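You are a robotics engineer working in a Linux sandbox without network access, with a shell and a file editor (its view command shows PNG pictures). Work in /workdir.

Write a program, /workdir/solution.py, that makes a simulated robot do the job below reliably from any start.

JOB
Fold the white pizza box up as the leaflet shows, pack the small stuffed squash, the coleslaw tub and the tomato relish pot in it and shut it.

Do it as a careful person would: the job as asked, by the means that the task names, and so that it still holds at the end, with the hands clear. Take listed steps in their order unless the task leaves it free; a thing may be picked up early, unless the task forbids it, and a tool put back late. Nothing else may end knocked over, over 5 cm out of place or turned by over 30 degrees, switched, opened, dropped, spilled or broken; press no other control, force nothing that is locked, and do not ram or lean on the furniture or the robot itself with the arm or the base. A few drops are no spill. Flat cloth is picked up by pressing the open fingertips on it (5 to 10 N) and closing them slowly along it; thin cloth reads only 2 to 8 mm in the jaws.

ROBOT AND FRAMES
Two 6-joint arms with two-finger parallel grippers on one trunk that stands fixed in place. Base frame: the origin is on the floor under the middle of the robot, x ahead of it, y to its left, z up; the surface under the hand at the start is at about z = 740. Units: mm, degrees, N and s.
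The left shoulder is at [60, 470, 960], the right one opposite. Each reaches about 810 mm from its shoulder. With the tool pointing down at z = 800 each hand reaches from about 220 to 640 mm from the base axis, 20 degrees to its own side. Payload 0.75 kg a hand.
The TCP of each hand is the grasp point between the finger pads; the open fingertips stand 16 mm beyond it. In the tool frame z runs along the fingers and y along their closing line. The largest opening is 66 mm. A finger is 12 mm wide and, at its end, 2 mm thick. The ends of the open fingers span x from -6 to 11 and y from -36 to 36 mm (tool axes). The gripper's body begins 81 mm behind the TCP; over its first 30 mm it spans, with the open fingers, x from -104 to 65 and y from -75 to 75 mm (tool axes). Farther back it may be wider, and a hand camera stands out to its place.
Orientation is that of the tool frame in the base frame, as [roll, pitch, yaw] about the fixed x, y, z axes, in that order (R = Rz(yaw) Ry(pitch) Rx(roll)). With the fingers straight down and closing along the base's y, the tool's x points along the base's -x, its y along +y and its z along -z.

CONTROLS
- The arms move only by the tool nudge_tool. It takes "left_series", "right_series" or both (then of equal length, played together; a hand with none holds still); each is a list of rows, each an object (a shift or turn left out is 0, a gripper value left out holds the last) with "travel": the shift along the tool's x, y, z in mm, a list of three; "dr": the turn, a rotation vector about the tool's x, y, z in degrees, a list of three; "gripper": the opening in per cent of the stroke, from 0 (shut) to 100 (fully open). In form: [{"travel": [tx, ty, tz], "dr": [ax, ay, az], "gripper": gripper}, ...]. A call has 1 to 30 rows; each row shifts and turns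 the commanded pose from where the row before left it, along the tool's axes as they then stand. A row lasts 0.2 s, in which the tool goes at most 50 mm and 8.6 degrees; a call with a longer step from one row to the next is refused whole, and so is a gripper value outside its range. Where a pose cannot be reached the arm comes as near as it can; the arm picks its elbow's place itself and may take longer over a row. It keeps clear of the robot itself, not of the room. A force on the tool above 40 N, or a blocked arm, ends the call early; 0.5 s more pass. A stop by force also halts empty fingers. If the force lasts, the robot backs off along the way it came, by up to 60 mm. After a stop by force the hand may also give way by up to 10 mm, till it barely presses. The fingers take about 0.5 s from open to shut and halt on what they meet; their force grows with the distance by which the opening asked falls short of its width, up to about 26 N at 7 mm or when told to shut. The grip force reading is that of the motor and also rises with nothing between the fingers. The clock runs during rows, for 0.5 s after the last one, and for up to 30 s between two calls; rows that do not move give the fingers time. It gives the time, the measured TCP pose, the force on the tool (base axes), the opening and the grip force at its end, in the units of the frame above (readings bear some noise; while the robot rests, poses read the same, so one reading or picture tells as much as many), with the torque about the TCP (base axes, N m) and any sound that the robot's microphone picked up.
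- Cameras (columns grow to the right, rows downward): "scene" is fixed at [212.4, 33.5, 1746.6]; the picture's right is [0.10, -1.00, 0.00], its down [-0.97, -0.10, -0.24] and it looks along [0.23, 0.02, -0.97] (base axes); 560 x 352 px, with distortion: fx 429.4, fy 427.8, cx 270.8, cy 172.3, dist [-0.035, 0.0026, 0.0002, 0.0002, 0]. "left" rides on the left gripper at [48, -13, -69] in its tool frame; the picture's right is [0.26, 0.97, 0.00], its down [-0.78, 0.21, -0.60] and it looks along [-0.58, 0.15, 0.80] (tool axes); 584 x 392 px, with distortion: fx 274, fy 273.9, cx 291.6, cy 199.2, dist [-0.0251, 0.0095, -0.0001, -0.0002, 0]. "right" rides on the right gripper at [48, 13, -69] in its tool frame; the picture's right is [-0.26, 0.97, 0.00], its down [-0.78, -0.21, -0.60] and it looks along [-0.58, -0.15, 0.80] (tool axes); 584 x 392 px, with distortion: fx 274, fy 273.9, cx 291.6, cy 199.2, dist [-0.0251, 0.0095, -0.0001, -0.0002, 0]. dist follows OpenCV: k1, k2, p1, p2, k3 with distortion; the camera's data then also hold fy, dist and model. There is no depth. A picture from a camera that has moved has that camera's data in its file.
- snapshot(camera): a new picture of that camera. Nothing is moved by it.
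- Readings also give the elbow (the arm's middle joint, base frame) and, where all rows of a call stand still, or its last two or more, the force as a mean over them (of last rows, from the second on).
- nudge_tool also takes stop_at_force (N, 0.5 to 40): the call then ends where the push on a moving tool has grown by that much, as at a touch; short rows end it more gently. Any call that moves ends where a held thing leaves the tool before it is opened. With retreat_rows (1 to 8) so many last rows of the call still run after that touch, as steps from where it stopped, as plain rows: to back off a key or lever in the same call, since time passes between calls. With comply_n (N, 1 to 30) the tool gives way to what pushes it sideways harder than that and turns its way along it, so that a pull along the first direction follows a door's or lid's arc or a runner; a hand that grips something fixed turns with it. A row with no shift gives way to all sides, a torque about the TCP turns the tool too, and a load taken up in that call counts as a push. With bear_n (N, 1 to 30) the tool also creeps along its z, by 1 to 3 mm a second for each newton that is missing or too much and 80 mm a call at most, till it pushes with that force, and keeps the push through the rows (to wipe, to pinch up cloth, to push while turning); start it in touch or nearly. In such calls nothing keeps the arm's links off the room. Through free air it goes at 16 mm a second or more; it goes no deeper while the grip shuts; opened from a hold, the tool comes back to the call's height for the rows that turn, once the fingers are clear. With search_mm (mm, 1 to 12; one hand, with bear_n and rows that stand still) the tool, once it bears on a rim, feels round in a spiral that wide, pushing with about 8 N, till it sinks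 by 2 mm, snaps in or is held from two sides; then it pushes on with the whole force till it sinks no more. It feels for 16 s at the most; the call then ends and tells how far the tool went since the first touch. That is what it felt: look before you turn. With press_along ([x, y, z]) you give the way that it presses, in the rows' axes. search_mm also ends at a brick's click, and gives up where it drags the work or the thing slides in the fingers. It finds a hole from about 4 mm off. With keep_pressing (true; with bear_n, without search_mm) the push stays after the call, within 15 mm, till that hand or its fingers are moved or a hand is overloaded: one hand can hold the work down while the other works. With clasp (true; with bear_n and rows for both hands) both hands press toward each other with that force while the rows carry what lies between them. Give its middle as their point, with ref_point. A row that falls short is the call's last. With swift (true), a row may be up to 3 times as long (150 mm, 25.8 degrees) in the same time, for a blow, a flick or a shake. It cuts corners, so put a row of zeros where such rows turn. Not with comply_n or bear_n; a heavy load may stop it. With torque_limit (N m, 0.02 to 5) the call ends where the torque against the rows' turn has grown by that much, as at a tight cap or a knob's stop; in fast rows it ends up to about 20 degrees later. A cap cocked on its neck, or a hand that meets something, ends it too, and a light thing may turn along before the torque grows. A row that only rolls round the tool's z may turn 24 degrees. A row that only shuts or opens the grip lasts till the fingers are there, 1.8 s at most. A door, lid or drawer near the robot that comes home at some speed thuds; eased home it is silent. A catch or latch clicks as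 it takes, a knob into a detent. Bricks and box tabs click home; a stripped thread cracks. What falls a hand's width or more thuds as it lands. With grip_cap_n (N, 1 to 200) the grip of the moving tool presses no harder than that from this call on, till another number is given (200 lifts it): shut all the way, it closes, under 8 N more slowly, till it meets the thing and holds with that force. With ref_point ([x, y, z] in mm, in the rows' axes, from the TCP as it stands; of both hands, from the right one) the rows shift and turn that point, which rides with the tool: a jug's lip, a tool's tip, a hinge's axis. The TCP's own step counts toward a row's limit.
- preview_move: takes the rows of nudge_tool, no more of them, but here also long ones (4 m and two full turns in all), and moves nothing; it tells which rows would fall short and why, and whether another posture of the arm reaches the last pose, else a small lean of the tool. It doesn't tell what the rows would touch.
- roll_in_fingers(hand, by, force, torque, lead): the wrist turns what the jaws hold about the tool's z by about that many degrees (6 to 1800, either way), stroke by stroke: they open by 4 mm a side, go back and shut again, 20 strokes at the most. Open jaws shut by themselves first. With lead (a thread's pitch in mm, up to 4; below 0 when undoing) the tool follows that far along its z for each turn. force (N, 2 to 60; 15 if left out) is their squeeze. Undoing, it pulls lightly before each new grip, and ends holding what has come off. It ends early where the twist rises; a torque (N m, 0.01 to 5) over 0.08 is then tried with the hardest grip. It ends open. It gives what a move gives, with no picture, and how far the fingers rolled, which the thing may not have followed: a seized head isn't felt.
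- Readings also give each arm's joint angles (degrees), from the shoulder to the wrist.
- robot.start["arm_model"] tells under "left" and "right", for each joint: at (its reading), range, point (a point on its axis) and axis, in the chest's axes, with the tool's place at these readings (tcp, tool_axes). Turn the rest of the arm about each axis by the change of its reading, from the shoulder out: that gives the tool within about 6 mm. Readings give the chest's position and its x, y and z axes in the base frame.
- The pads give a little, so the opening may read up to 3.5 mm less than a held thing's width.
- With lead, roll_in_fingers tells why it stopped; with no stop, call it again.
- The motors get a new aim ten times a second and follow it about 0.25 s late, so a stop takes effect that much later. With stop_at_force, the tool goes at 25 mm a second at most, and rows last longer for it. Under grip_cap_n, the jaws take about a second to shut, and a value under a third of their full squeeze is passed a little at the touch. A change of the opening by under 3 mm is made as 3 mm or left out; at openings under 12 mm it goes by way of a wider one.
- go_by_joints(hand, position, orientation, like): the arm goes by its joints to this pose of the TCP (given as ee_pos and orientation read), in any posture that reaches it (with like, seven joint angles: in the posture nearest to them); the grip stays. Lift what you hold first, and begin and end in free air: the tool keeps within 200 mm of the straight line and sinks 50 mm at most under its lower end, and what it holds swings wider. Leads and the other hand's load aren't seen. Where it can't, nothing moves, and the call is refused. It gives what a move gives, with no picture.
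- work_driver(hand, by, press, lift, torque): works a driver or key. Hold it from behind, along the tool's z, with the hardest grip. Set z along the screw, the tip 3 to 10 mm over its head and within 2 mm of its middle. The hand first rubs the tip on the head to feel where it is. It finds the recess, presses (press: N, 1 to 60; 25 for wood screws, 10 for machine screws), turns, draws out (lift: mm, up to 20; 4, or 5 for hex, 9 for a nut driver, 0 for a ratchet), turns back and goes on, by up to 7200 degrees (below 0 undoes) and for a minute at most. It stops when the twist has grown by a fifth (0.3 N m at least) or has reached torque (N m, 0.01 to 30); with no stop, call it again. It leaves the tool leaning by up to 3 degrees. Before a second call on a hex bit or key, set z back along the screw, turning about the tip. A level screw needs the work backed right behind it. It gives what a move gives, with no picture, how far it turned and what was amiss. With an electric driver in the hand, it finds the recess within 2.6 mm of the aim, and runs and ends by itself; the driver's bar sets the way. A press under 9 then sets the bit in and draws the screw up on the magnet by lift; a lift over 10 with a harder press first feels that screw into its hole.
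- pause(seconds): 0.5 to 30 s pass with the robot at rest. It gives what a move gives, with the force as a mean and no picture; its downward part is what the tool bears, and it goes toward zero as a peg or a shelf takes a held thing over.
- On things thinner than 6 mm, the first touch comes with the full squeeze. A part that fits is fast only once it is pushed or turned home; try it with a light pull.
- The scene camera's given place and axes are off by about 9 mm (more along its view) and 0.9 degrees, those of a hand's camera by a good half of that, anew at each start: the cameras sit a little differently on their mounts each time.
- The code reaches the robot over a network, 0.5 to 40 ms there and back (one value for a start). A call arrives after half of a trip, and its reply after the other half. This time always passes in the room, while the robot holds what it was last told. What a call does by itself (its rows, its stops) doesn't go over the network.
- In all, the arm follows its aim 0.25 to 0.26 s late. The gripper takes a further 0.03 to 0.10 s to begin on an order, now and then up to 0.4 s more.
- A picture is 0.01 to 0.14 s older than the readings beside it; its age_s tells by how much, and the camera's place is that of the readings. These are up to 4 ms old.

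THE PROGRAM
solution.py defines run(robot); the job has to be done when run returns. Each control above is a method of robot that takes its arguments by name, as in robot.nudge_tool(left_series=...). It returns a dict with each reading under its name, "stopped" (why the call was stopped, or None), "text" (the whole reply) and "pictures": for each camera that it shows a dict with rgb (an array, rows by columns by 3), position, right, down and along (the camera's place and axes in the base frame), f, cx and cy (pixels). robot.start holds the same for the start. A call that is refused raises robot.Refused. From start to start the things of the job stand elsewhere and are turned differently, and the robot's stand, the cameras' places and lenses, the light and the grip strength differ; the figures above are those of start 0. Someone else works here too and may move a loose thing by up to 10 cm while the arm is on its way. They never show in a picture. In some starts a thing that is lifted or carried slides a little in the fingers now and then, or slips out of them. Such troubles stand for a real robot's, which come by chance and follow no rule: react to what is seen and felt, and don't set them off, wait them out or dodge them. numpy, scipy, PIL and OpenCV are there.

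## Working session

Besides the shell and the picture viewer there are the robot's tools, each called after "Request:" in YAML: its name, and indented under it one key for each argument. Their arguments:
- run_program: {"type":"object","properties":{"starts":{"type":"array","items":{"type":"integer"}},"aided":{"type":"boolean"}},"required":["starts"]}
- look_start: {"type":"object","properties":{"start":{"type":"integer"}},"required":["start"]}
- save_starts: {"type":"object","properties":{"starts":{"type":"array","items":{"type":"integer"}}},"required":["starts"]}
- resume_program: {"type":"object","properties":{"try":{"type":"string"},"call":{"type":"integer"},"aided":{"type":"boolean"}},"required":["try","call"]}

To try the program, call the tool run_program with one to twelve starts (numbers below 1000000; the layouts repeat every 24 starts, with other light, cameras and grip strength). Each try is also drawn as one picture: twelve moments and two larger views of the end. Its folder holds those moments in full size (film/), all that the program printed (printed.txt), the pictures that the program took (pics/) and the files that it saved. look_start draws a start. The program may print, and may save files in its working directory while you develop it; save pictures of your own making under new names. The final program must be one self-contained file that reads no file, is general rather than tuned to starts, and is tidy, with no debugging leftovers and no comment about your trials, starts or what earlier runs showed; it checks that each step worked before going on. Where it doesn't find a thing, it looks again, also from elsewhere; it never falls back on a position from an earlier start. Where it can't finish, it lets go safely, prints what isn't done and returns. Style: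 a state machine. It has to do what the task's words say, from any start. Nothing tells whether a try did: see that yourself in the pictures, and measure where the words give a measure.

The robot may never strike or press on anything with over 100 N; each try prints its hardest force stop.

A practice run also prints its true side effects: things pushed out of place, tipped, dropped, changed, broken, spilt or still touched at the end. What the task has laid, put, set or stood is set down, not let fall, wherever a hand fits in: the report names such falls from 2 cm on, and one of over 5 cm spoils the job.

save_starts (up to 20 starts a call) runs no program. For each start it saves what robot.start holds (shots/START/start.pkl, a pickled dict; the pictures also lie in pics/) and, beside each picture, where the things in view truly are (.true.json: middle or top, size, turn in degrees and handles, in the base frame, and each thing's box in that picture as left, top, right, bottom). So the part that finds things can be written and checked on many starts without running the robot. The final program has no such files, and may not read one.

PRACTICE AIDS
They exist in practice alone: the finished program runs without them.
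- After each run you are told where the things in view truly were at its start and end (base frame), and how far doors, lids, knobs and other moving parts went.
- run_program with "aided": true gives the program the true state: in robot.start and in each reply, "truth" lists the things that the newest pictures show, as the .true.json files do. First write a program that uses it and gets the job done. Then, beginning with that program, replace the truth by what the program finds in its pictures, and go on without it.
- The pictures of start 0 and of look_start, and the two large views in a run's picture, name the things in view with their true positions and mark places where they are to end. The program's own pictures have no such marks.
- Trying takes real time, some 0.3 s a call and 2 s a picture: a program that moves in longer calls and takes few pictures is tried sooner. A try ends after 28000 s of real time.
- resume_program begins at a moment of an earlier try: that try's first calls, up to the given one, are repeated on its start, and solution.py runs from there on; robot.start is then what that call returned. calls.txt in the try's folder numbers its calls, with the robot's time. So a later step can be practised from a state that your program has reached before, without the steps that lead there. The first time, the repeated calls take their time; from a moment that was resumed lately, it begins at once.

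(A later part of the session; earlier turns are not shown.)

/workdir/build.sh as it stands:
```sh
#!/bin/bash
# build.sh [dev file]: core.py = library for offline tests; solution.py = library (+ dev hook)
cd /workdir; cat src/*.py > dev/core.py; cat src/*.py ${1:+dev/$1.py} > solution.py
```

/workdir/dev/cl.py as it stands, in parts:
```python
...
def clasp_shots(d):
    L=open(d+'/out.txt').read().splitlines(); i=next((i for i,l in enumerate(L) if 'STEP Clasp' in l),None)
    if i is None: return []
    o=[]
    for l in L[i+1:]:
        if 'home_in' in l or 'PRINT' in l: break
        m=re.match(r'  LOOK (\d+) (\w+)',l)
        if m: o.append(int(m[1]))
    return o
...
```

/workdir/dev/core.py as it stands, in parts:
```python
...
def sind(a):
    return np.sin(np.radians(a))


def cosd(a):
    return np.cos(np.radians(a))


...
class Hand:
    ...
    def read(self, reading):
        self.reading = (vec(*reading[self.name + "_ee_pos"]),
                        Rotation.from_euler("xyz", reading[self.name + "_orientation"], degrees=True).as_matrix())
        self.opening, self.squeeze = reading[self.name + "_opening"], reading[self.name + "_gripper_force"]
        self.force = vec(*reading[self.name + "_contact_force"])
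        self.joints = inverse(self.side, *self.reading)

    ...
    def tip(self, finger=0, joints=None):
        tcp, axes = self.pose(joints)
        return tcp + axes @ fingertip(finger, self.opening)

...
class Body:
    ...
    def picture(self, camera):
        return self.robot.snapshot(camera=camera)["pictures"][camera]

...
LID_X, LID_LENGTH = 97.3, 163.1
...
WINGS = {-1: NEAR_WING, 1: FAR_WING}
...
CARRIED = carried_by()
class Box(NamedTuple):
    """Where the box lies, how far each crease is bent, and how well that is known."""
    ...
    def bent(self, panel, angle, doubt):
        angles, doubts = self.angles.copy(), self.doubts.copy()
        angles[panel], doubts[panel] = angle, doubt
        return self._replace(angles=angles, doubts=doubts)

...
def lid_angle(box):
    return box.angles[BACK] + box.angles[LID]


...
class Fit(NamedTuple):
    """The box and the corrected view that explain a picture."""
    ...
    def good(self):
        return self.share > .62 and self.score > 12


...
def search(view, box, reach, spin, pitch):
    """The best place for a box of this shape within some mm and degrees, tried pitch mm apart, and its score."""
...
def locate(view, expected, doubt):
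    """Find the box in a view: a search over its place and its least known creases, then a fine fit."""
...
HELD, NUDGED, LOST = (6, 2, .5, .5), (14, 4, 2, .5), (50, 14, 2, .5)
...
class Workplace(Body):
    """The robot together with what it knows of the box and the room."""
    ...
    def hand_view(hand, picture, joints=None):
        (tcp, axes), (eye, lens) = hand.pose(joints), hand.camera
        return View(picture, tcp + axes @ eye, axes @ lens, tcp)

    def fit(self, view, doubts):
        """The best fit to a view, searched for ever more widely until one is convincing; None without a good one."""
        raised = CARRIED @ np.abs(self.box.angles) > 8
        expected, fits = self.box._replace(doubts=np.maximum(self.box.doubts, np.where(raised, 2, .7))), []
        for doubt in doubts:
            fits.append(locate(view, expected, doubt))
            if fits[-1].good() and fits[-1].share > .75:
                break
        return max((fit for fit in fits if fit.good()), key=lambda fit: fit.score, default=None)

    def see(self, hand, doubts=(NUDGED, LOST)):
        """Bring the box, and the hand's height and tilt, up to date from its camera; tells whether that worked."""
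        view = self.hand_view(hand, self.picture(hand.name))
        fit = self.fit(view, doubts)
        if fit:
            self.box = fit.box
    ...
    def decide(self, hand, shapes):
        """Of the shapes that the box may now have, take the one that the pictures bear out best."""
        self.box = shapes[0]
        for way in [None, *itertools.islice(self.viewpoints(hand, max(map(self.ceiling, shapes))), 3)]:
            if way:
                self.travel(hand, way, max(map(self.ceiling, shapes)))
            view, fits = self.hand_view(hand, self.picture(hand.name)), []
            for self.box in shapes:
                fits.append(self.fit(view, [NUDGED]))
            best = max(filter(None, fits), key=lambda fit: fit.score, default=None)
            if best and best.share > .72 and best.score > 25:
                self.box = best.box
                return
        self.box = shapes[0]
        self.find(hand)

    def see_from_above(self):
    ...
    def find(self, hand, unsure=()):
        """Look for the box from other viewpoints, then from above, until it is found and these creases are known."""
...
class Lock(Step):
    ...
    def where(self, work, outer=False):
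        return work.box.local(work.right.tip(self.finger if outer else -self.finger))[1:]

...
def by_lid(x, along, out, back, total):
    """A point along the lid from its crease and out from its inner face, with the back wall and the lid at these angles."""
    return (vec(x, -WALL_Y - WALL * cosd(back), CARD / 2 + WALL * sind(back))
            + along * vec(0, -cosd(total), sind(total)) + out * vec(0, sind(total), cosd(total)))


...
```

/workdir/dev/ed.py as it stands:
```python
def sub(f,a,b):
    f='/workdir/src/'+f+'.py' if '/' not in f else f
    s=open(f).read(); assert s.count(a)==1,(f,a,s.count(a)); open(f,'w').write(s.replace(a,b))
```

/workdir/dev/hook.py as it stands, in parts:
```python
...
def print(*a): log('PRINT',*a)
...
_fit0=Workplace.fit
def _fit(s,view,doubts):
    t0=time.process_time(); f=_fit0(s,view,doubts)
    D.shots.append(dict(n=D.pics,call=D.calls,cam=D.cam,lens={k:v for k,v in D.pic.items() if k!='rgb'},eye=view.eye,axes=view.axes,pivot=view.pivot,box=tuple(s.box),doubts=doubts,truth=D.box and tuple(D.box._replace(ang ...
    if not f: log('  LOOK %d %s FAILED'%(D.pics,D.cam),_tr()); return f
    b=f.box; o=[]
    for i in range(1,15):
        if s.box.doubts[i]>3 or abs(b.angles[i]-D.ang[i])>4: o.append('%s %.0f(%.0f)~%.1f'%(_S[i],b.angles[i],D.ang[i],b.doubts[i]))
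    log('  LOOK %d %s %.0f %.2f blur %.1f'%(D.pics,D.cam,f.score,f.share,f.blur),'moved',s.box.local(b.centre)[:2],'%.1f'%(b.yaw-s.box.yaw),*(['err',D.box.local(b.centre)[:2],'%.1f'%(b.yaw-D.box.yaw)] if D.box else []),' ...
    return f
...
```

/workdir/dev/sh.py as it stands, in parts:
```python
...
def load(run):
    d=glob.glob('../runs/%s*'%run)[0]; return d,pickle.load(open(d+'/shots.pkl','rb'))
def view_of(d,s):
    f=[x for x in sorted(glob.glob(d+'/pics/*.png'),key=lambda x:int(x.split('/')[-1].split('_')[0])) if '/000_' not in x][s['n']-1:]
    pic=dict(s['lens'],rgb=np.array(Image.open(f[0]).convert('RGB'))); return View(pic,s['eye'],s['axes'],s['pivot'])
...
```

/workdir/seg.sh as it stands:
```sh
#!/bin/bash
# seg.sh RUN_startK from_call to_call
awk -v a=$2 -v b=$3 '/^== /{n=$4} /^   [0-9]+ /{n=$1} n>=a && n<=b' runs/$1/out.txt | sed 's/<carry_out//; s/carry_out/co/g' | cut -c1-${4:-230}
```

```bash
cd /workdir; ./seg.sh 101_start22 799 860 330 | sed 's/squash [-0-9,]* t[0-9]* B\[[^]]*\]//; s/tub [-0-9,]* t[0-9]* B\[[^]]*\]//; s/pot [-0-9,]* t[0-9]* B\[[^]]*\]//' | cut -c1-250 | head -64
```

```text
   799 both:1957 l e [2.3 0.7 4.0] tip [-109.2 -100.5 152.9] F [-6.2 0.4 0.8] op 0.0/26 r e [-3.0 -0.6 -2.8] tip [102.5 -102.3 145.7] F [2.7 -1.5 0.3] op 0.0/24 nw=80 fwg=81 box 328,-197 -77
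   800 both:1957 l e [2.6 -2.1 4.7] tip [-107.3 -15.6 135.2] F [0.3 0.1 -1.5] op 0.0/26 r e [-9.8 -0.9 -7.5] tip [97.3 -18.5 123.0] F [2.5 -2.1 3.3] op 0.0/24 bw=69 l=44 fwg=89   box 328,-195 -76 z742 t1
   801 both:1957 l e [2.4 -4.3 3.8] tip [-102.3 -5.8 129.2] F [-9.2 -0.1 -1.8] op 0.0/26 r e [-8.7 0.3 -8.4] tip [96.4 -8.1 117.0] F [3.9 -3.2 4.1] op 0.0/24 bw=74 nw=89    box 327,-193 -75
   802 both:1957 l e [1.7 -4.8 4.3] tip [-96.6 4.6 124.1] F [-16.2 -0.8 0.1] op 0.0/25 r e [-6.5 2.1 -10.0] tip [98.1 1.8 109.7] F [10.2 -3.0 3.9] op 0.0/24 nw=96    box 326,-190 -74 z743 t1
   803 both:1957 l e [-1.4 -0.6 3.1] tip [-97.6 15.1 116.9] F [-19.0 -0.6 0.2] op 0.0/26 r e [-1.9 3.8 -10.8] tip [97.7 13.3 102.9] F [14.2 -2.7 1.9] op 0.0/24 l=46  box 327,-191 -75 z743 t1
   804 both:1957 l e [-2.4 -0.4 2.7] tip [-97.4 25.3 108.4] F [-19.1 -1.2 -0.3] op 0.0/26 r e [-2.7 4.4 -10.8] tip [98.3 23.8 94.8] F [13.4 -3.0 2.2] op 0.0/24 box 327,-190 -75 z743 t1
   805 both:1957 l e [-2.4 2.2 2.8] tip [-97.2 36.3 99.8] F [-20.4 -1.1 -0.7] op 0.0/26 r e [-3.0 4.6 -11.2] tip [98.0 32.4 85.7] F [15.0 -4.1 2.9] op 0.0/24 box 328,-190 -75 z743 t1
   806 both:1957 l e [-2.9 3.3 2.3] tip [-98.7 40.5 90.0] F [-18.8 -1.5 1.1] op 0.0/26 r e [-3.5 3.0 -10.5] tip [96.4 37.2 77.0] F [14.4 -3.9 3.0] op 0.0/24 l=51 nw=94    box 330,-190 -76 z743 t1
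   807 both:1957 l e [-2.1 6.5 2.2] tip [-98.0 45.5 80.3] F [-21.7 -2.2 0.3] op 0.0/26 r e [-2.8 3.6 -10.4] tip [96.9 39.9 67.5] F [14.5 -2.6 4.0] op 0.0/24 l=56 box 331,-190 -76 z744 t1
   808 both:1957 l e [-2.2 5.5 2.7] tip [-97.7 47.4 71.0] F [-16.1 -1.3 -0.4] op 0.0/25 r e [-3.0 3.8 -10.8] tip [96.9 43.0 57.3] F [13.0 -2.6 4.7] op 0.0/25 l=62  box 330,-190 -76 z744 t2
   809 both:1957 l e [-3.7 6.3 3.7] tip [-105.0 50.4 59.8] F [-26.9 -4.5 5.5] op 0.0/25 r e [-6.9 3.7 -4.1] tip [98.5 44.9 52.0] F [14.9 -11.2 24.6] op 0.0/24 l=65 nw=90 fwg=87  box 330,-190 -76
   810 both:1957 l e [-2.2 7.7 1.7] tip [-110.3 51.4 56.7] F [-16.4 -1.4 -0.8] op 0.0/25 r e [-8.7 4.8 -5.5] tip [103.2 45.6 49.6] F [10.6 -1.1 5.7] op 0.0/24 box 331,-190 -76
   811 both:1957 l e [-1.4 5.3 1.2] tip [-114.8 53.3 55.9] F [-16.0 -0.9 -0.3] op 0.0/26 r e [-10.9 4.0 -6.1] tip [108.9 45.2 48.5] F [10.0 -0.7 3.1] op 0.0/25 l=67 nw=88 box 329,-190 -75
   812 both:1957 l e [-0.1 3.4 0.7] tip [-112.5 54.5 45.5] F [-17.6 -2.8 -1.1] op 0.0/25 r e [-10.1 2.6 -10.4] tip [110.8 46.8 34.4] F [12.8 -1.9 6.6] op 0.0/24 l=75  box 329,-189 -75 z744 t1
   813 both:1957 l e [1.6 3.5 2.0] tip [-110.8 57.5 36.6] F [-20.7 -3.4 -0.6] op 0.0/25 r e [-9.1 1.4 -12.2] tip [111.9 48.3 22.3] F [13.6 -1.3 4.9] op 0.0/24 l=80    box 329,-189 -75 z746 t3
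   814 both:1957 l e [0.8 2.4 4.1] tip [-112.5 56.2 28.1] F [-18.7 -1.5 -0.7] op 0.0/26 r e [-10.5 0.9 -11.4] tip [109.6 51.6 12.6] F [11.4 -3.6 10.8] op 0.0/24 fs=91 l=82 fwg=89    box 329,-189 -76 z743 t1
   815 both:1957 l e [1.8 4.6 11.1] tip [-112.8 55.6 24.4] F [-26.6 -4.4 8.6] op 0.0/25 r e [-8.3 2.1 -10.3] tip [110.5 53.7 3.0] F [14.1 -5.3 12.0] op 0.0/24  box 331,-189 -77
  STOP stopped in row 2 (right hand): the force on the tool passed its limit at 41 N (the readings are from after the
   816 both:1957 l e [0.0 0.0 0.0] tip [-112.9 55.8 21.6] F [1.9 0.6 2.2] op 0.0/26 r e [0.0 0.0 0.0] tip [111.1 52.6 1.6] F [-0.1 -2.8 5.2] op 0.0/25   box 332,-189 -77
PRINT tuck lid: the lid would not come down
   817 let_go:447<run l e [-1.0 -0.5 -3.3] tip [-127.2 44.7 117.9] F [0.4 0.3 -2.4] op 65.8/0    box 339,-194 -79
   818 let_go:447<run r e [0.3 -0.5 -0.5] tip [137.2 47.1 100.8] F [-0.2 1.7 -1.3] op 66.1/0    box 329,-169 -76
== tuck_lid call 818 t 1331 cpu 80 angles ns=90 fs=89 nfe=90 ffe=90 nbe=95 fbe=96 fw=90 wt=82 iw=96 bw=60 l=45 nw=49 fwg=32 fl=102
 STEP Clasp {} margin 29 at [324.8 -192.6] -77 cpu 0.0
   819 park:436<enlist l e [1.3 -5.2 -6.1] tip [-686.0 167.1 243.9] F [-0.0 3.5 1.0] op 65.8/0 bw=91 box 329,-169 -76
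   820 travel:430<approach r e [-0.7 -3.7 -2.5] tip [204.3 -126.1 222.5] F [0.0 3.2 -0.1] op 66.1/0 box 329,-169 -76
  LOOK 169 right FAILED box 329,-169 -76
   822 travel:430<find r e [-2.9 3.0 -1.1] tip [136.5 -91.7 233.5] F [0.9 -1.7 -1.5] op 66.1/0 box 329,-169 -76
  LOOK 170 right FAILED box 329,-169 -76
   824 travel:430<find r e [-1.9 0.5 -1.3] tip [101.6 18.1 233.3] F [1.4 -4.0 -1.1] op 66.1/0 box 329,-169 -76
  LOOK 171 right FAILED box 329,-169 -76
   826 travel:430<find r e [0.6 0.8 1.4] tip [22.2 -39.0 236.1] F [-2.4 2.7 0.3] op 66.1/0 box 329,-169 -76
  LOOK 172 right FAILED box 329,-169 -76
   828 park:436<see_from_above r e [0.1 -0.7 1.6] tip [360.2 -89.2 251.5] F [0.3 1.2 -2.6] op 66.1/0 box 329,-169 -76
  LOOK 173 scene 40 0.86 blur 6.9 moved [-18.5 6.6] 1.7 err [3.5 -2.9] 0.9 rise -6.3 [0.5 0.4] wt 82(91)~2.0 iw 96(88)~2.0 bw 88(91)~2.4 l 85(83)~2.4 nw 49(89)~2.0 fwg 32(89)~2.0 1.0s
   830 travel:430<approach r e [0.3 0.1 2.3] tip [205.5 -122.4 227.2] F [1.2 2.8 -0.1] op 66.1/0 box 329,-169 -76
   831 travel:430 l e [1.8 -9.0 3.5] tip [-177.8 -124.2 228.4] F [-3.3 -0.3 -1.2] op 65.8/0 box 329,-169 -76
  LOOK 174 left 51 0.74 blur 2.4 moved [-7.6 3.0] 0.1 err [-4.1 0.1] 1.0 rise 0.8 [-0.1 -0.1] wt 82(91)~2.0 iw 96(88)~2.0 nw 50(89)~1.9 fwg 32(89)~2.0 0.4s
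   833 home_in:408 l e [4.4 -0.3 5.9] tip [-129.7 15.5 32.2] F [-4.2 -1.4 1.1] op 0.0/26 box 329,-169 -76
   834 home_in:412 l e [0.7 2.3 -2.3] tip [-133.5 18.1 23.9] F [0.5 -0.1 1.5] op 0.0/25 box 329,-169 -76
   835 home_in:412 l e [-1.3 -0.8 -3.9] tip [-135.6 14.9 22.3] F [4.9 1.3 -4.0] op 0.0/26 box 329,-169 -76
   836 home_in:408 r e [1.1 2.8 -1.7] tip [149.2 21.6 33.7] F [-0.4 -1.8 1.0] op 0.0/26 box 329,-169 -76
   837 home_in:412 r e [0.1 1.1 -3.2] tip [148.2 19.9 32.2] F [0.4 1.6 -0.6] op 0.0/25 box 329,-169 -76
   838 home_in:412 r e [-0.3 -3.1 -3.1] tip [148.0 15.6 32.2] F [0.9 3.6 -3.0] op 0.0/26 box 329,-169 -76
   839 both:1957 l e [3.8 -3.1 3.7] tip [-99.7 14.2 21.1] F [-6.1 -1.0 1.4] op 0.0/26 r e [-10.6 -6.6 -2.7] tip [103.1 13.3 15.5] F [0.1 -2.3 0.9] op 0.0/26 box 329,-169 -76
   840 both:1957 l e [4.1 -3.1 3.8] tip [-99.4 14.3 21.2] F [-5.0 -0.2 1.2] op 0.0/26 r e [-12.6 -5.8 -2.3] tip [101.0 14.2 15.9] F [-0.8 -2.2 1.1] op 0.0/26 box 329,-169 -76
   841 both:1957 l e [4.8 -5.4 2.0] tip [-95.5 8.2 129.4] F [4.0 1.0 -1.8] op 0.0/26 r e [-14.0 -7.1 -2.4] tip [95.4 8.7 125.0] F [-0.0 3.0 -0.7] op 0.0/26 box 329,-169 -76
   842 both:1957 l e [6.5 -6.3 5.9] tip [-90.8 12.7 127.1] F [-3.9 -0.7 1.3] op 0.0/26 r e [-15.4 -8.2 -3.7] tip [89.7 13.0 117.3] F [0.8 -3.4 0.6] op 0.0/26 box 329,-169 -76
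   843 both:1957 l e [6.6 -7.8 6.4] tip [-87.6 15.9 121.1] F [-3.9 -0.3 0.2] op 0.0/26 r e [-17.0 -9.2 -2.4] tip [83.9 16.6 112.2] F [0.9 -3.2 0.0] op 0.0/26 box 329,-169 -76
   844 both:1957 l e [6.4 -7.4 7.0] tip [-87.9 21.5 113.2] F [-2.8 -0.8 0.4] op 0.0/26 r e [-17.4 -10.2 -1.7] tip [83.3 20.8 104.4] F [-0.5 -2.2 0.6] op 0.0/25 box 329,-169 -76
   845 both:1957 l e [6.5 -7.5 7.1] tip [-87.9 25.9 104.3] F [-5.2 -1.1 1.9] op 0.0/26 r e [-17.1 -10.8 -3.0] tip [83.7 24.7 94.0] F [0.5 -3.1 0.3] op 0.0/26 box 329,-169 -76
   846 both:1957 l e [6.6 -6.3 8.3] tip [-87.9 29.6 96.1] F [-3.9 -0.6 1.1] op 0.0/25 r e [-17.8 -10.9 -3.3] tip [82.9 27.1 84.4] F [0.1 -4.1 0.6] op 0.0/26 box 329,-169 -76
   847 both:1957 l e [7.9 -7.4 10.4] tip [-86.4 28.7 88.6] F [-1.9 -0.7 1.8] op 0.0/26 r e [-18.4 -10.7 -1.7] tip [82.4 27.5 76.4] F [1.2 -2.6 0.4] op 0.0/25 box 329,-169 -76
   848 both:1957 l e [6.6 -7.8 7.6] tip [-87.8 27.5 75.9] F [-4.4 -1.4 0.8] op 0.0/26 r e [-18.9 -9.8 -1.6] tip [81.9 27.6 66.6] F [0.3 -3.2 0.4] op 0.0/26 box 329,-169 -76
   849 both:1957 l e [5.4 -8.2 6.4] tip [-94.8 29.0 62.6] F [-5.0 -2.5 0.8] op 0.0/26 r e [-22.8 -11.1 0.7] tip [83.6 28.4 56.9] F [-1.4 -3.4 5.4] op 0.0/26 l=87 box 329,-169 -76
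   850 both:1957 l e [6.0 -9.2 7.1] tip [-100.9 27.9 62.2] F [-5.9 -0.8 0.9] op 0.0/26 r e [-22.6 -10.2 -1.6] tip [90.5 29.4 53.5] F [-1.4 1.0 -0.8] op 0.0/26 l=89 box 329,-169 -76
   851 both:1957 l e [5.4 -8.2 6.3] tip [-108.2 28.7 61.0] F [-5.4 -0.8 0.2] op 0.0/26 r e [-18.2 -7.4 -1.7] tip [101.5 32.4 53.0] F [-0.1 -0.9 -2.7] op 0.0/26 box 329,-169 -76
   852 both:1957 l e [7.5 -9.5 5.7] tip [-106.0 28.1 50.5] F [-2.2 -0.5 1.0] op 0.0/25 r e [-18.5 -7.0 5.7] tip [101.2 33.7 50.4] F [3.2 -9.4 18.1] op 0.0/26 box 329,-169 -76
   853 both:1957 l e [8.3 -7.0 6.7] tip [-105.3 30.7 41.3] F [-6.0 -1.2 0.6] op 0.0/26 r e [-20.3 -2.6 15.4] tip [99.3 38.3 50.0] F [5.5 -15.0 33.0] op 0.0/26 box 329,-169 -76
  STOP stopped in row 2 (right hand): the force on the tool passed its limit at 47 N (the readings are from after the
   854 both:1957 l e [0.0 0.0 0.0] tip [-105.8 30.9 33.5] F [5.8 2.1 -1.8] op 0.0/26 r e [0.0 0.0 0.0] tip [98.7 41.5 49.9] F [-0.0 1.5 -0.7] op 0.0/0 fs=89 box 329,-169 -76
PRINT tuck lid: the lid would not come down
   855 let_go:447<run l e [1.2 -1.9 4.4] tip [-109.8 26.3 137.3] F [5.2 1.4 -0.8] op 66.1/0 fs=92 box 329,-169 -76
   856 let_go:447<run r e [1.1 -3.1 -2.3] tip [105.1 35.2 146.9] F [-0.2 1.0 -1.7] op 65.8/0 box 329,-169 -76
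```

```bash
cd /workdir; cat > dev/cb.py <<'EOF'
# clasp stages: x deflection and force of both hands, lid angles
import sys,glob,re
for run in sys.argv[1:]:
  for d in sorted(glob.glob(f'../runs/{run}_start*')):
    o=[]; A={}
    for l in open(d+'/out.txt'):
        for n,v in re.findall(r' (bw|l|nw|fwg)=(-?\d+)',l) if not l.startswith('==') else []: A[n]=int(v)
        m=re.search(r'both:\S+ l e \[(\S+) (\S+) (\S+)\] tip.*? F \[(\S+) .*? r e \[(\S+) (\S+) (\S+)\] tip.*? F \[(\S+) ',l)
        if m: o.append('%3.0f/%3.0f %3.0f/%2.0f %3d %2d,%2d'%(float(m[1]),float(m[4]),float(m[5]),float(m[8]),A['bw']+A['l'],A['nw'],A['fwg']))
    print(d[8:].replace('_start','/').ljust(6),' | '.join(o[i] for i in (0,1,3,6,9) if i<len(o)))
EOF
cd dev; python3 cb.py 099 101
```

```text
099/0    0/ -8  -4/ 3  74 77,78 |   1/  5  -7/ 4 109 77,82 |  -0/ -8  -9/ 3 113 89,92 |  -0/ -6  -3/ 5 117 93,92 |   1/ -8  -2/ 6 129 93,91
099/16   1/ -8  -1/ 4  71 82,78 |   0/  2  -6/ 1 111 82,82 |   2/ -1  -5/ 4 114 92,92 |   0/ -1  -0/ 6 118 92,91 |   2/ -9   1/ 6 131 94,91
099/19   2/ -8  -1/ 3  75 75,76 |   3/  6  -4/ 2 112 75,79 |   2/ -9  -6/ 3 117 87,93 |   4/ -4  -2/ 6 117 94,93 |   3/ -8  -2/ 5 131 94,93
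099/20   1/ -8  -2/ 3  76 73,78 |  -0/  5  -6/ 1 112 71,82 |   0/ -9  -6/ 4 114 86,91 |   2/-11  -2/ 6 119 94,91 |   2/-13  -1/ 7 128 94,91
099/21   3/ -8  -3/ 2  67 79,86 |   5/  4  -4/ 1 108 82,86 |   5/ -8  -1/ 4 113 92,91 |   6/ -8   7/ 7 116 94,89 |   6/ -6   9/ 6 129 94,88
099/23   2/ -9  -2/ 4  71 81,77 |   4/  4  -4/ 2 109 86,80 |   3/-11  -5/ 4 115 92,90 |   6/ -7   6/ 6 120 94,88 |   7/ -8   8/ 6 135 94,87
099/27   2/ -8  -3/ 5  73 78,79 |   1/  4  -6/ 2 111 78,82 |   2/  1  -7/ 3 115 92,93 |   4/ -5   2/ 6 115 94,91 |   4/ -7   3/ 7 129 94,91
099/32   0/ -7  -1/ 3  71 73,76 |   1/  5  -4/ 2 110 73,79 |   1/ -9  -5/ 4 114 85,91 |   3/ -6  -2/ 6 115 95,89 |   2/ -7  -2/ 4 126 95,89
099/33  -0/ -9  -3/ 3  73 75,78 |  -0/  6  -2/ 1 109 75,78 |  -2/ -8  -5/ 2 111 83,91 |   1/ -5  -1/ 4 113 92,91 |   3/ -4   1/ 3 124 92,90
099/37  -0/ -9  -4/ 4  69 78,84 |   0/  4  -7/ 2 109 79,87 |  -0/-12  -8/ 5 108 93,93 |   1/ -6   0/ 7 112 93,90 |   2/-10   2/ 7 127 93,90
099/46   0/ -7  -4/ 3  75 78,80 |   1/  2  -8/ 3 108 78,85 |   2/ -8  -8/ 5 115 93,92 |   2/-15  -1/ 9 122 95,90 |   2/-13  -0/ 8 135 95,90
099/6    1/ -7  -2/ 5  79 74,77 |   1/  5  -7/ 1 112 77,83 |   2/  2 -10/ 3 116 91,94 |   1/ -0  -3/ 5 118 91,94 |   2/ -8  -3/ 6 131 93,93
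101/11   1/ -9  -1/ 3  77 77,78 |   3/  4  -5/ 2 112 78,82 |   3/  4  -7/ 4 117 92,94 |   3/  1  -1/ 7 119 94,92 |   4/ -8   0/ 6 132 94,92
101/13   1/ -7  -1/ 2  65 80,78 |   3/  4  -2/ 2 106 83,79 |   3/-11  -4/ 5 111 92,92 |   4/-11   3/ 6 116 92,95 |   6/-13   6/ 7 126 92,95
101/14   1/ -8  -2/ 3  71 79,82 |   2/  6  -2/ 0 111 79,80 |   0/ -7  -3/ 3 113 88,90 |   2/ -4   1/ 4 117 94,90 |   2/ -6   1/ 4 130 94,90
101/2    2/ -8  -1/ 3  77 78,75 |   2/  5  -2/ 2 111 80,75 |   4/ -3  -4/ 2 115 90,92 |   5/ -6   3/ 5 115 92,92 |   6/ -4   5/ 6 129 92,92
101/20   2/ -9  -3/ 4  74 79,78 |   3/  5  -7/ 2 110 82,84 |   3/-15  -5/ 7 116 93,91 |   5/ -8   5/ 6 122 93,90 |   4/ -6   5/ 7 134 93,90
101/22   1/ -7  -5/ 2  76 49,66 |   2/ -2 -10/ 0  78 49,51 |   4/ -5 -14/ 0  78 49,51 |   6/ -5 -18/ 0  78 49,51 |   7/ -5 -19/-0  78 49,51
101/23   0/ -9  -2/ 4  70 75,82 |   5/  4  -6/ 2 108 84,87 |   4/ -8  -4/ 4 114 94,91 |   4/ -5   5/ 7 121 94,89 |   6/ -6   8/ 7 135 94,89
101/27   1/ -8  -2/ 4  73 81,70 |   3/  4  -5/ 2 112 83,75 |   4/  2  -8/ 3 115 90,94 |   5/ -2   2/ 7 118 90,94 |   5/ -5   2/ 6 129 92,92
101/4  
101/5    1/ -9  -2/ 3  76 79,79 |   1/  6  -6/ 2 111 79,84 |   1/  2  -8/ 4 114 92,91 |   1/ -4  -1/ 7 118 94,91 |   3/ -7   1/ 6 133 94,90
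101/50  -0/ -9  -2/ 3  77 79,77 |  -0/  5  -7/ 1 111 79,83 |   0/  4  -8/ 3 115 91,94 |   1/ -1  -0/ 7 117 93,92 |   1/ -7  -0/ 6 129 93,92
101/8  
```

```bash
cd /workdir/dev; cat > _f.py <<'EOF'
from ed import sub
sub('f_work','''    def fit(self, view, doubts):
        """The best fit to a view, searched for ever more widely until one is convincing; None without a good one."""
        raised = CARRIED @ np.abs(self.box.angles) > 8
        expected, fits = self.box._replace(doubts=np.maximum(self.box.doubts, np.where(raised, 2, .7))), []
        for doubt in doubts:
            fits.append(locate(view, expected, doubt))
            if fits[-1].good() and fits[-1].share > .75:
                break
        return max((fit for fit in fits if fit.good()), key=lambda fit: fit.score, default=None)

    def see(self, hand, doubts=(NUDGED, LOST)):
        """Bring the box, and the hand's height and tilt, up to date from its camera; tells whether that worked."""
        view = self.hand_view(hand, self.picture(hand.name))
        fit = self.fit(view, doubts)
''','''    def fit(self, view, doubts, shapes=()):
        """The best fit to a view of the box as it is known, or of the shapes that it may have; None without a good one.

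        The search widens until a fit is convincing.
        """
        shapes = [shape._replace(doubts=np.maximum(shape.doubts, np.where(CARRIED @ np.abs(shape.angles) > 8, 2, .7)))
                  for shape in shapes or [self.box]]
        fits = []
        for doubt in doubts:
            fits += filter(Fit.good, (locate(view, shape, doubt) for shape in shapes))
            if any(fit.share > .75 for fit in fits):
                break
        return max(fits, key=lambda fit: fit.score, default=None)

    def see(self, hand, doubts=(NUDGED, LOST), shapes=()):
        """Bring the box, and the hand's height and tilt, up to date from its camera; tells whether that worked."""
        view = self.hand_view(hand, self.picture(hand.name))
        fit = self.fit(view, doubts, shapes)
''')
sub('f_work','''            view, fits = self.hand_view(hand, self.picture(hand.name)), []
            for self.box in shapes:
                fits.append(self.fit(view, [NUDGED]))
            best = max(filter(None, fits), key=lambda fit: fit.score, default=None)
            if best and best.share > .72 and best.score > 25:
                self.box = best.box
                return
        self.box = shapes[0]
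        self.find(hand)
''','''            best = self.fit(self.hand_view(hand, self.picture(hand.name)), [NUDGED], shapes)
            if best and best.share > .72 and best.score > 25:
                self.box = best.box
                return
        self.find(hand)
''')
sub('/workdir/dev/hook.py','''def _fit(s,view,doubts):
    t0=time.process_time(); f=_fit0(s,view,doubts)''','''def _fit(s,view,doubts,shapes=()):
    t0=time.process_time(); f=_fit0(s,view,doubts,shapes)''')
sub('/workdir/dev/hook.py',"if s.box.doubts[i]>3 or abs","if s.box.doubts[i]>3 or shapes and i>9 or abs")
EOF
python3 _f.py; cd ..; ./build.sh; cat dev/sh.py | head -20; ls -d runs/09[0-9]_start* runs/10[0-9]_start* | sed 's/_start.*//' | uniq -c; nproc
```

```text
# sh.py RUN n... : redo the fits of logged shots, draw them
from core import *
import pickle,sys,glob,time
from PIL import Image
np.set_printoptions(precision=1,suppress=True,linewidth=200)
def load(run):
    d=glob.glob('../runs/%s*'%run)[0]; return d,pickle.load(open(d+'/shots.pkl','rb'))
def view_of(d,s):
    f=[x for x in sorted(glob.glob(d+'/pics/*.png'),key=lambda x:int(x.split('/')[-1].split('_')[0])) if '/000_' not in x][s['n']-1:]
    pic=dict(s['lens'],rgb=np.array(Image.open(f[0]).convert('RGB'))); return View(pic,s['eye'],s['axes'],s['pivot'])
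def draw(fit,k=2):
    v=fit.view; im=cv2.resize(v.rgb,None,fx=k,fy=k); e=Edges(v,fit.box); o,w,ins=e.measure(v,2)
    for p,ww,i in zip(v.pixels(e.points),w,ins): cv2.circle(im,tuple(np.int32(p*k+.5)),2,(0,0,255) if not i else (0,200,0) if ww>.3 else (255,0,0),-1)
    return im[::-1,::-1]
if __name__=='__main__':
    d,S=load(sys.argv[1]); ims=[]
    for n in sys.argv[2:]:
        s=[s for s in S if s['n']==int(n)][-1]; v=view_of(d,s); b=Box(*s['box']); b=b._replace(doubts=np.maximum(b.doubts,np.where(b.angles>5,2,.7)))
        f=max((locate(v,b,db) for db in s['doubts']),key=lambda f:f.score); t=Box(*s['truth'])
        print(n,'%.0f %.2f'%(f.score,f.share),t.local(f.box.centre),'%.1f'%(f.box.yaw-t.yaw),'\n exp',b.angles.round(),'\n fit',f.box.angles.round(),'\n tru',t.angles.round()); ims.append(draw(f))
      8 runs/090
      1 runs/091
     12 runs/092
     12 runs/093
      1 runs/094
      1 runs/095
      1 runs/096
      1 runs/097
      1 runs/098
     12 runs/099
     12 runs/100
     12 runs/101
      1 runs/102
      1 runs/103
2
```

```bash
cd /workdir/dev; cat > cl2.py <<'EOF'
# clasp looks with several hypotheses, right then left
from sh import *
from cl import clasp_shots
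import re
P=[BACK,LID,NEAR_WING,FAR_WING]
def edge(b,side):
    w=b.angles[WINGS[side]]; return by_lid(side*(LID_X+40*cosd(w)),105,40*sind(w),b.angles[BACK],lid_angle(b))
def guesses(box):
    def g(back,lid,nw,fw,dw): return box.bent(BACK,back,3.2).bent(LID,lid,4).bent(NEAR_WING,nw,dw).bent(FAR_WING,fw,dw)
    a=box.angles
    return [box,g(46,29,42,42,2.5),g(46,23,49,49,2.5),g(a[BACK],a[LID],45,45,5)]
W=Workplace.__new__(Workplace)
def pairs(d):
    L=open(d+'/out.txt').read().splitlines()
    for i,l in enumerate(L):
        if 'STEP Clasp' in l:
            o=[]
            for l in L[i+1:]:
                if 'home_in' in l or 'PRINT' in l: break
                m=re.match(r'  LOOK (\d+) (\w+)',l)
                if m: o.append((int(m[1]),m[2]))
            if [c for _,c in o]==['right','left']: yield [n for n,_ in o]
for run in sys.argv[1:]:
    for d in sorted(glob.glob(f'../runs/{run}_start*')):
        S=pickle.load(open(d+'/shots.pkl','rb'))
        for nr,nl in list(pairs(d))[:2]:
            sr,sl=([s for s in S if s['n']==n][-1] for n in (nr,nl))
            if not sr['truth']: continue
            t=Box(*sr['truth']); vr,vl=view_of(d,sr),view_of(d,sl); b=Box(*sr['box'])
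            fs=[W.fit(vr,[NUDGED],[g]) for g in guesses(b)]; f=max(filter(None,fs),key=lambda f:f.score,default=None)
            o=[' '.join('%3.0f'%x.score if x else '  -' for x in fs)]
            if f:
                o+=['%.2f'%f.share,(f.box.angles-t.angles)[P].round()]
                b=f.box; gs=[b,b.bent(NEAR_WING,45,6)]+guesses(b)[1:3]
                fs=[W.fit(vl,[NUDGED],[g]) for g in gs]; f=max(filter(None,fs),key=lambda f:f.score,default=None)
                o+=['|',' '.join('%3.0f'%x.score if x else '  -' for x in fs)]
                if f: o+=['%.2f'%f.share,(f.box.angles-t.angles)[P].round(),'y',np.array([(edge(f.box,s)-edge(t,s))[1] for s in (-1,1)])]
            print(d[8:].replace('_start','/').ljust(6),t.angles[P].round().astype(int),*o,flush=True)
EOF
(python3 cl2.py 093 099 > _a.txt 2>&1 &  python3 cl2.py 101 092 > _b.txt 2>&1; wait); cat _a.txt _b.txt | sed 's/\.0 / /g; s/\.0\]/]/g; s/\. / /g; s/\.\]/]/g'
```

```text
093/10 [45 28 37 40]  99 103 103 103 0.82 [-0 -0  8  3] |  70  70  63  67 0.71 [-0  1 -1  3] y [0.3 2.1]
093/15 [47 29 40 38]  73  73  69  69 0.72 [-0  1  2  4] |  57  58  57  55 0.67 [-0  1  8  4] y [4.6 3.1]
093/16 [46 24 49 41]  83  97  96  97 0.80 [-0  1 -7  1] |  64  65   -  65 0.74 [-0  0  1  8] y [0.1 3.5]
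093/17 [46 29 39 37] 118 116 105 117 0.82 [ 0  0 -1 -0] |  85  84  79  77 0.74 [ 1  0 -1 -0] y [0.9 1.3]
093/26 [47 28 38 39] 101 101  81 100 0.77 [-0  1  1  1] |  86  85  83  69 0.78 [-0  1 -0  1] y [1  1.3]
093/27 [46 28 41 40] 103 102  88 102 0.77 [-0  1 -3  0] | 106 106 106  93 0.89 [-0  1 -1  0] y [0.1 0.5]
093/31 [46 27 40 42] 113 113 101 113 0.83 [-0  1  2 -0] |  65  62  65  61 0.69 [-0  1 -0 -0] y [0.5 0.7]
093/37 [47 30 40 41] 117 117 114 117 0.83 [ 0  1  2 -0] |  77  77  77   - 0.68 [-0  1  0 -0] y [1.5 1.3]
093/8  [46 29 40 41] 105 105 101 105 0.81 [-0  1  2  1] |  72  75  74  70 0.74 [-0  1 -1  1] y [0.5 1.2]
099/0  [46 29 41 40]  93 113 100 113 0.83 [ 1 -0  4 -0] | 102 102 103  97 0.81 [ 0  0 -1  2] y [0.9 2.6]
099/16 [47 26 48 40]  95  82  91  95 0.78 [ -0   1 -10   0] |  66  73  71  69 0.73 [-1  1 -1  0] y [-0.3  0.2]
099/19 [46 31 37 40]  67  64   -  65 0.69 [-0  1  3  0] |  86  86  85  65 0.82 [-0  1  1  0] y [0.8 0.6]
099/20 [47 30 37 40] 107 107  95 107 0.82 [ 2 -1 -0 -1] |  83  82  82  67 0.81 [ 1 -1 -1 -1] y [0.6 0.6]
099/21 [45 22 47 54]  84  65  83  84 0.74 [ 0  0 -2 -1] |  64  64  63  64 0.67 [ 0  1 -0 -1] y [1.2 0.9]
099/23 [46 25 45 44] 113 113 113 113 0.88 [ 1 -1  0  1] |  70  70  54  66 0.74 [ 0 -0 -1  1] y [0.3 1 ]
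099/27 [45 28 41 39] 101 101  92 101 0.77 [ 1 -0 -3 -0] | 110 109 109  98 0.89 [ 0  0 -1 -0] y [0.4 0.5]
099/32 [45 28 42 41]  96 116 108 115 0.84 [0 0 0 0] |  96  95  97  79 0.82 [-0  1  0  1] y [1.7 2.1]
099/33 [46 28 41 39] 100 102  95 101 0.81 [-1  2  1  1] |  66  64  62  58 0.71 [-1  2 -0  1] y [0.8 1.3]
099/37 [46 24 45 50] 105  81 107 106 0.80 [-0  1  4 -0] |  86  87  86  86 0.69 [-0  1 -0 -0] y [1.7 1.7]
099/46 [47 30 52 43]  92  95  75  92 0.77 [ -1   2 -10  -1] |  79  83  79  83 0.77 [-0  1 -1 -1] y [0.3 0.2]
099/6  [48 31 39 40]  99  99  96  99 0.82 [ 1 -1  2 -0] |  78  78  79   - 0.79 [-1  1 -0  2] y [0.5 1.9]
101/11 [46 31 40 40]  78  97  70  96 0.81 [ 1 -1  2 -0] |  76  76  76  64 0.75 [ 1 -0  0 -0] y [0.9 0.8]
101/13 [44 21 50 49] 103  98 104 104 0.81 [ 0  0 -1 -0] |  72  72  70  70 0.70 [ 0  0 -0 -0] y [1  1.1]
101/14 [45 25 46 45] 116 116 117 116 0.87 [-0  0  4  2] |  99  99 100  99 0.82 [-0  2 -2 -3] y [1.3 0.9]
101/2  [46 30 42 40]  66 101  98 101 0.80 [-0  1  3  1] |  85  85  85  68 0.76 [-0  1  0  1] y [1.4 1.7]
101/20 [46 29 40 39]  97  97  81  82 0.76 [ 0  0 -2  0] |  80  81  81  71 0.78 [ 0 -0 -0  3] y [0.8 2.6]
101/22 [45 31 41 40]  63  98  84  91 0.80 [0 0 1 2] |  82  82  82  79 0.78 [ 0  0 -0  2] y [0.5 1.7]
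101/22 [45 31 50 50] 100 102 109  60 0.81 [ 1 -1 -1 -0] |  91  91  87  90 0.84 [ 1 -0 -1 -0] y [1.1 1.3]
101/23 [46 23 48 52] 110 103 112  97 0.87 [ 1 -0  1 -1] |  61  61  57  61 0.70 [ 0 -1  0 -4] y [-0.1 -1.7]
101/27 [45 29 42 37]  91  97  87  98 0.76 [ 1 -0  3 -1] | 100 101 101  91 0.87 [ 1 -0 -1  5] y [0.4 3.5]
101/5  [46 29 43 43] 106 106  92 106 0.77 [ 0  0 -1 -0] |  93  93  93  81 0.78 [-0  1 -0 -1] y [0.8 0.4]
101/50 [47 31 41 42] 115 114 111 114 0.82 [-0  1 -3  1] |  86  85  86  68 0.79 [ 1 -0  0  0] y [1  0.9]
092/1  [47 32 36 40] 103  96  72 103 0.79 [0 0 2 0] |  77  77  64  64 0.70 [ 0  0 -0  0] y [0.6 0.8]
092/1  [44 35 50 70]  80  63   -  88 0.76 [-1  3 -5 -3] |  71  71   -   - 0.70 [-1  2 -1 -3] y [-0.9 -1 ]
092/11 [47 31 41 36]  86  78   -  86 0.75 [-0  1  4  1] |  72  71  71  56 0.79 [-1  1  0  1] y [0.3 0.5]
092/18 [47 31 42 42]  88  66  65  86 0.77 [ 3 -3 -4 -2] |  71  70   -   - 0.76 [ 3 -3 -2 -2] y [0.8 0.9]
092/28 [46 29 42 41]  99 100  92  99 0.81 [-0  1 -0  0] |  98  98  99  89 0.80 [ 1 -0  0  1] y [1.2 1.8]
092/29 [47 32 45 42] 108 109  93 108 0.80 [ 1 -0 -3  0] |  76  77   -   - 0.77 [0 0 0 0] y [1.3 1.2]
092/37 [46 28 38 40] 109 109  92 109 0.82 [ 0  0  0 -0] | 100 100  99  89 0.73 [-0  1 -0 -0] y [1.3 1.2]
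092/8  [47 31 41 41] 107 107 104 107 0.83 [-0  1  4  1] |  68  68  68  48 0.72 [-0  0 -0  1] y [-0.2  0.4]
```

```bash
cd /workdir/dev; cat > cb.py <<'EOF'
import sys,glob,re
import numpy as np
np.set_printoptions(linewidth=200)
R=[];Zs=[]
for run in sys.argv[1:]:
  for d in sorted(glob.glob(f'../runs/{run}_start*')):
    o=[];z=[]
    for l in open(d+'/out.txt'):
        m=re.search(r'both:\S+ l e \[(\S+) (\S+) (\S+)\] tip \[\S+ \S+ (\S+)\].*? r e \[(\S+) (\S+) (\S+)\] tip \[\S+ \S+ (\S+)\]',l)
        if m: o.append(float(m[1])-float(m[5])); z.append(min(float(m[4]),float(m[8])))
    if len(o)==19: R.append(o); Zs.append(z)
R=np.array(R); print(len(R)); print(R.max(0).round()); print(np.percentile(R,90,0).round()); print(np.min(Zs,0).round()); print(np.median(Zs,0).round())
EOF
python3 cb.py 092 093 099 101
```

```text
37
[ 7. 12. 14. 12. 10. 10. 11. 11. 13. 13. 13. 12. 12. 13. 13. 12. 13. 12.  9.]
[ 5. 11. 13. 11.  5.  5.  5.  5.  5.  5.  6.  9. 11. 11. 11. 11. 11. 11.  0.]
[146. 126. 120. 115. 108. 100.  91.  82.  73.  63.  52.  50.  49.  39.  28.  18.  10.   5.  64.]
[151. 130. 126. 122. 116. 108. 100.  90.  81.  72.  60.  57.  57.  49.  39.  28.  18.  11.  71.]
```

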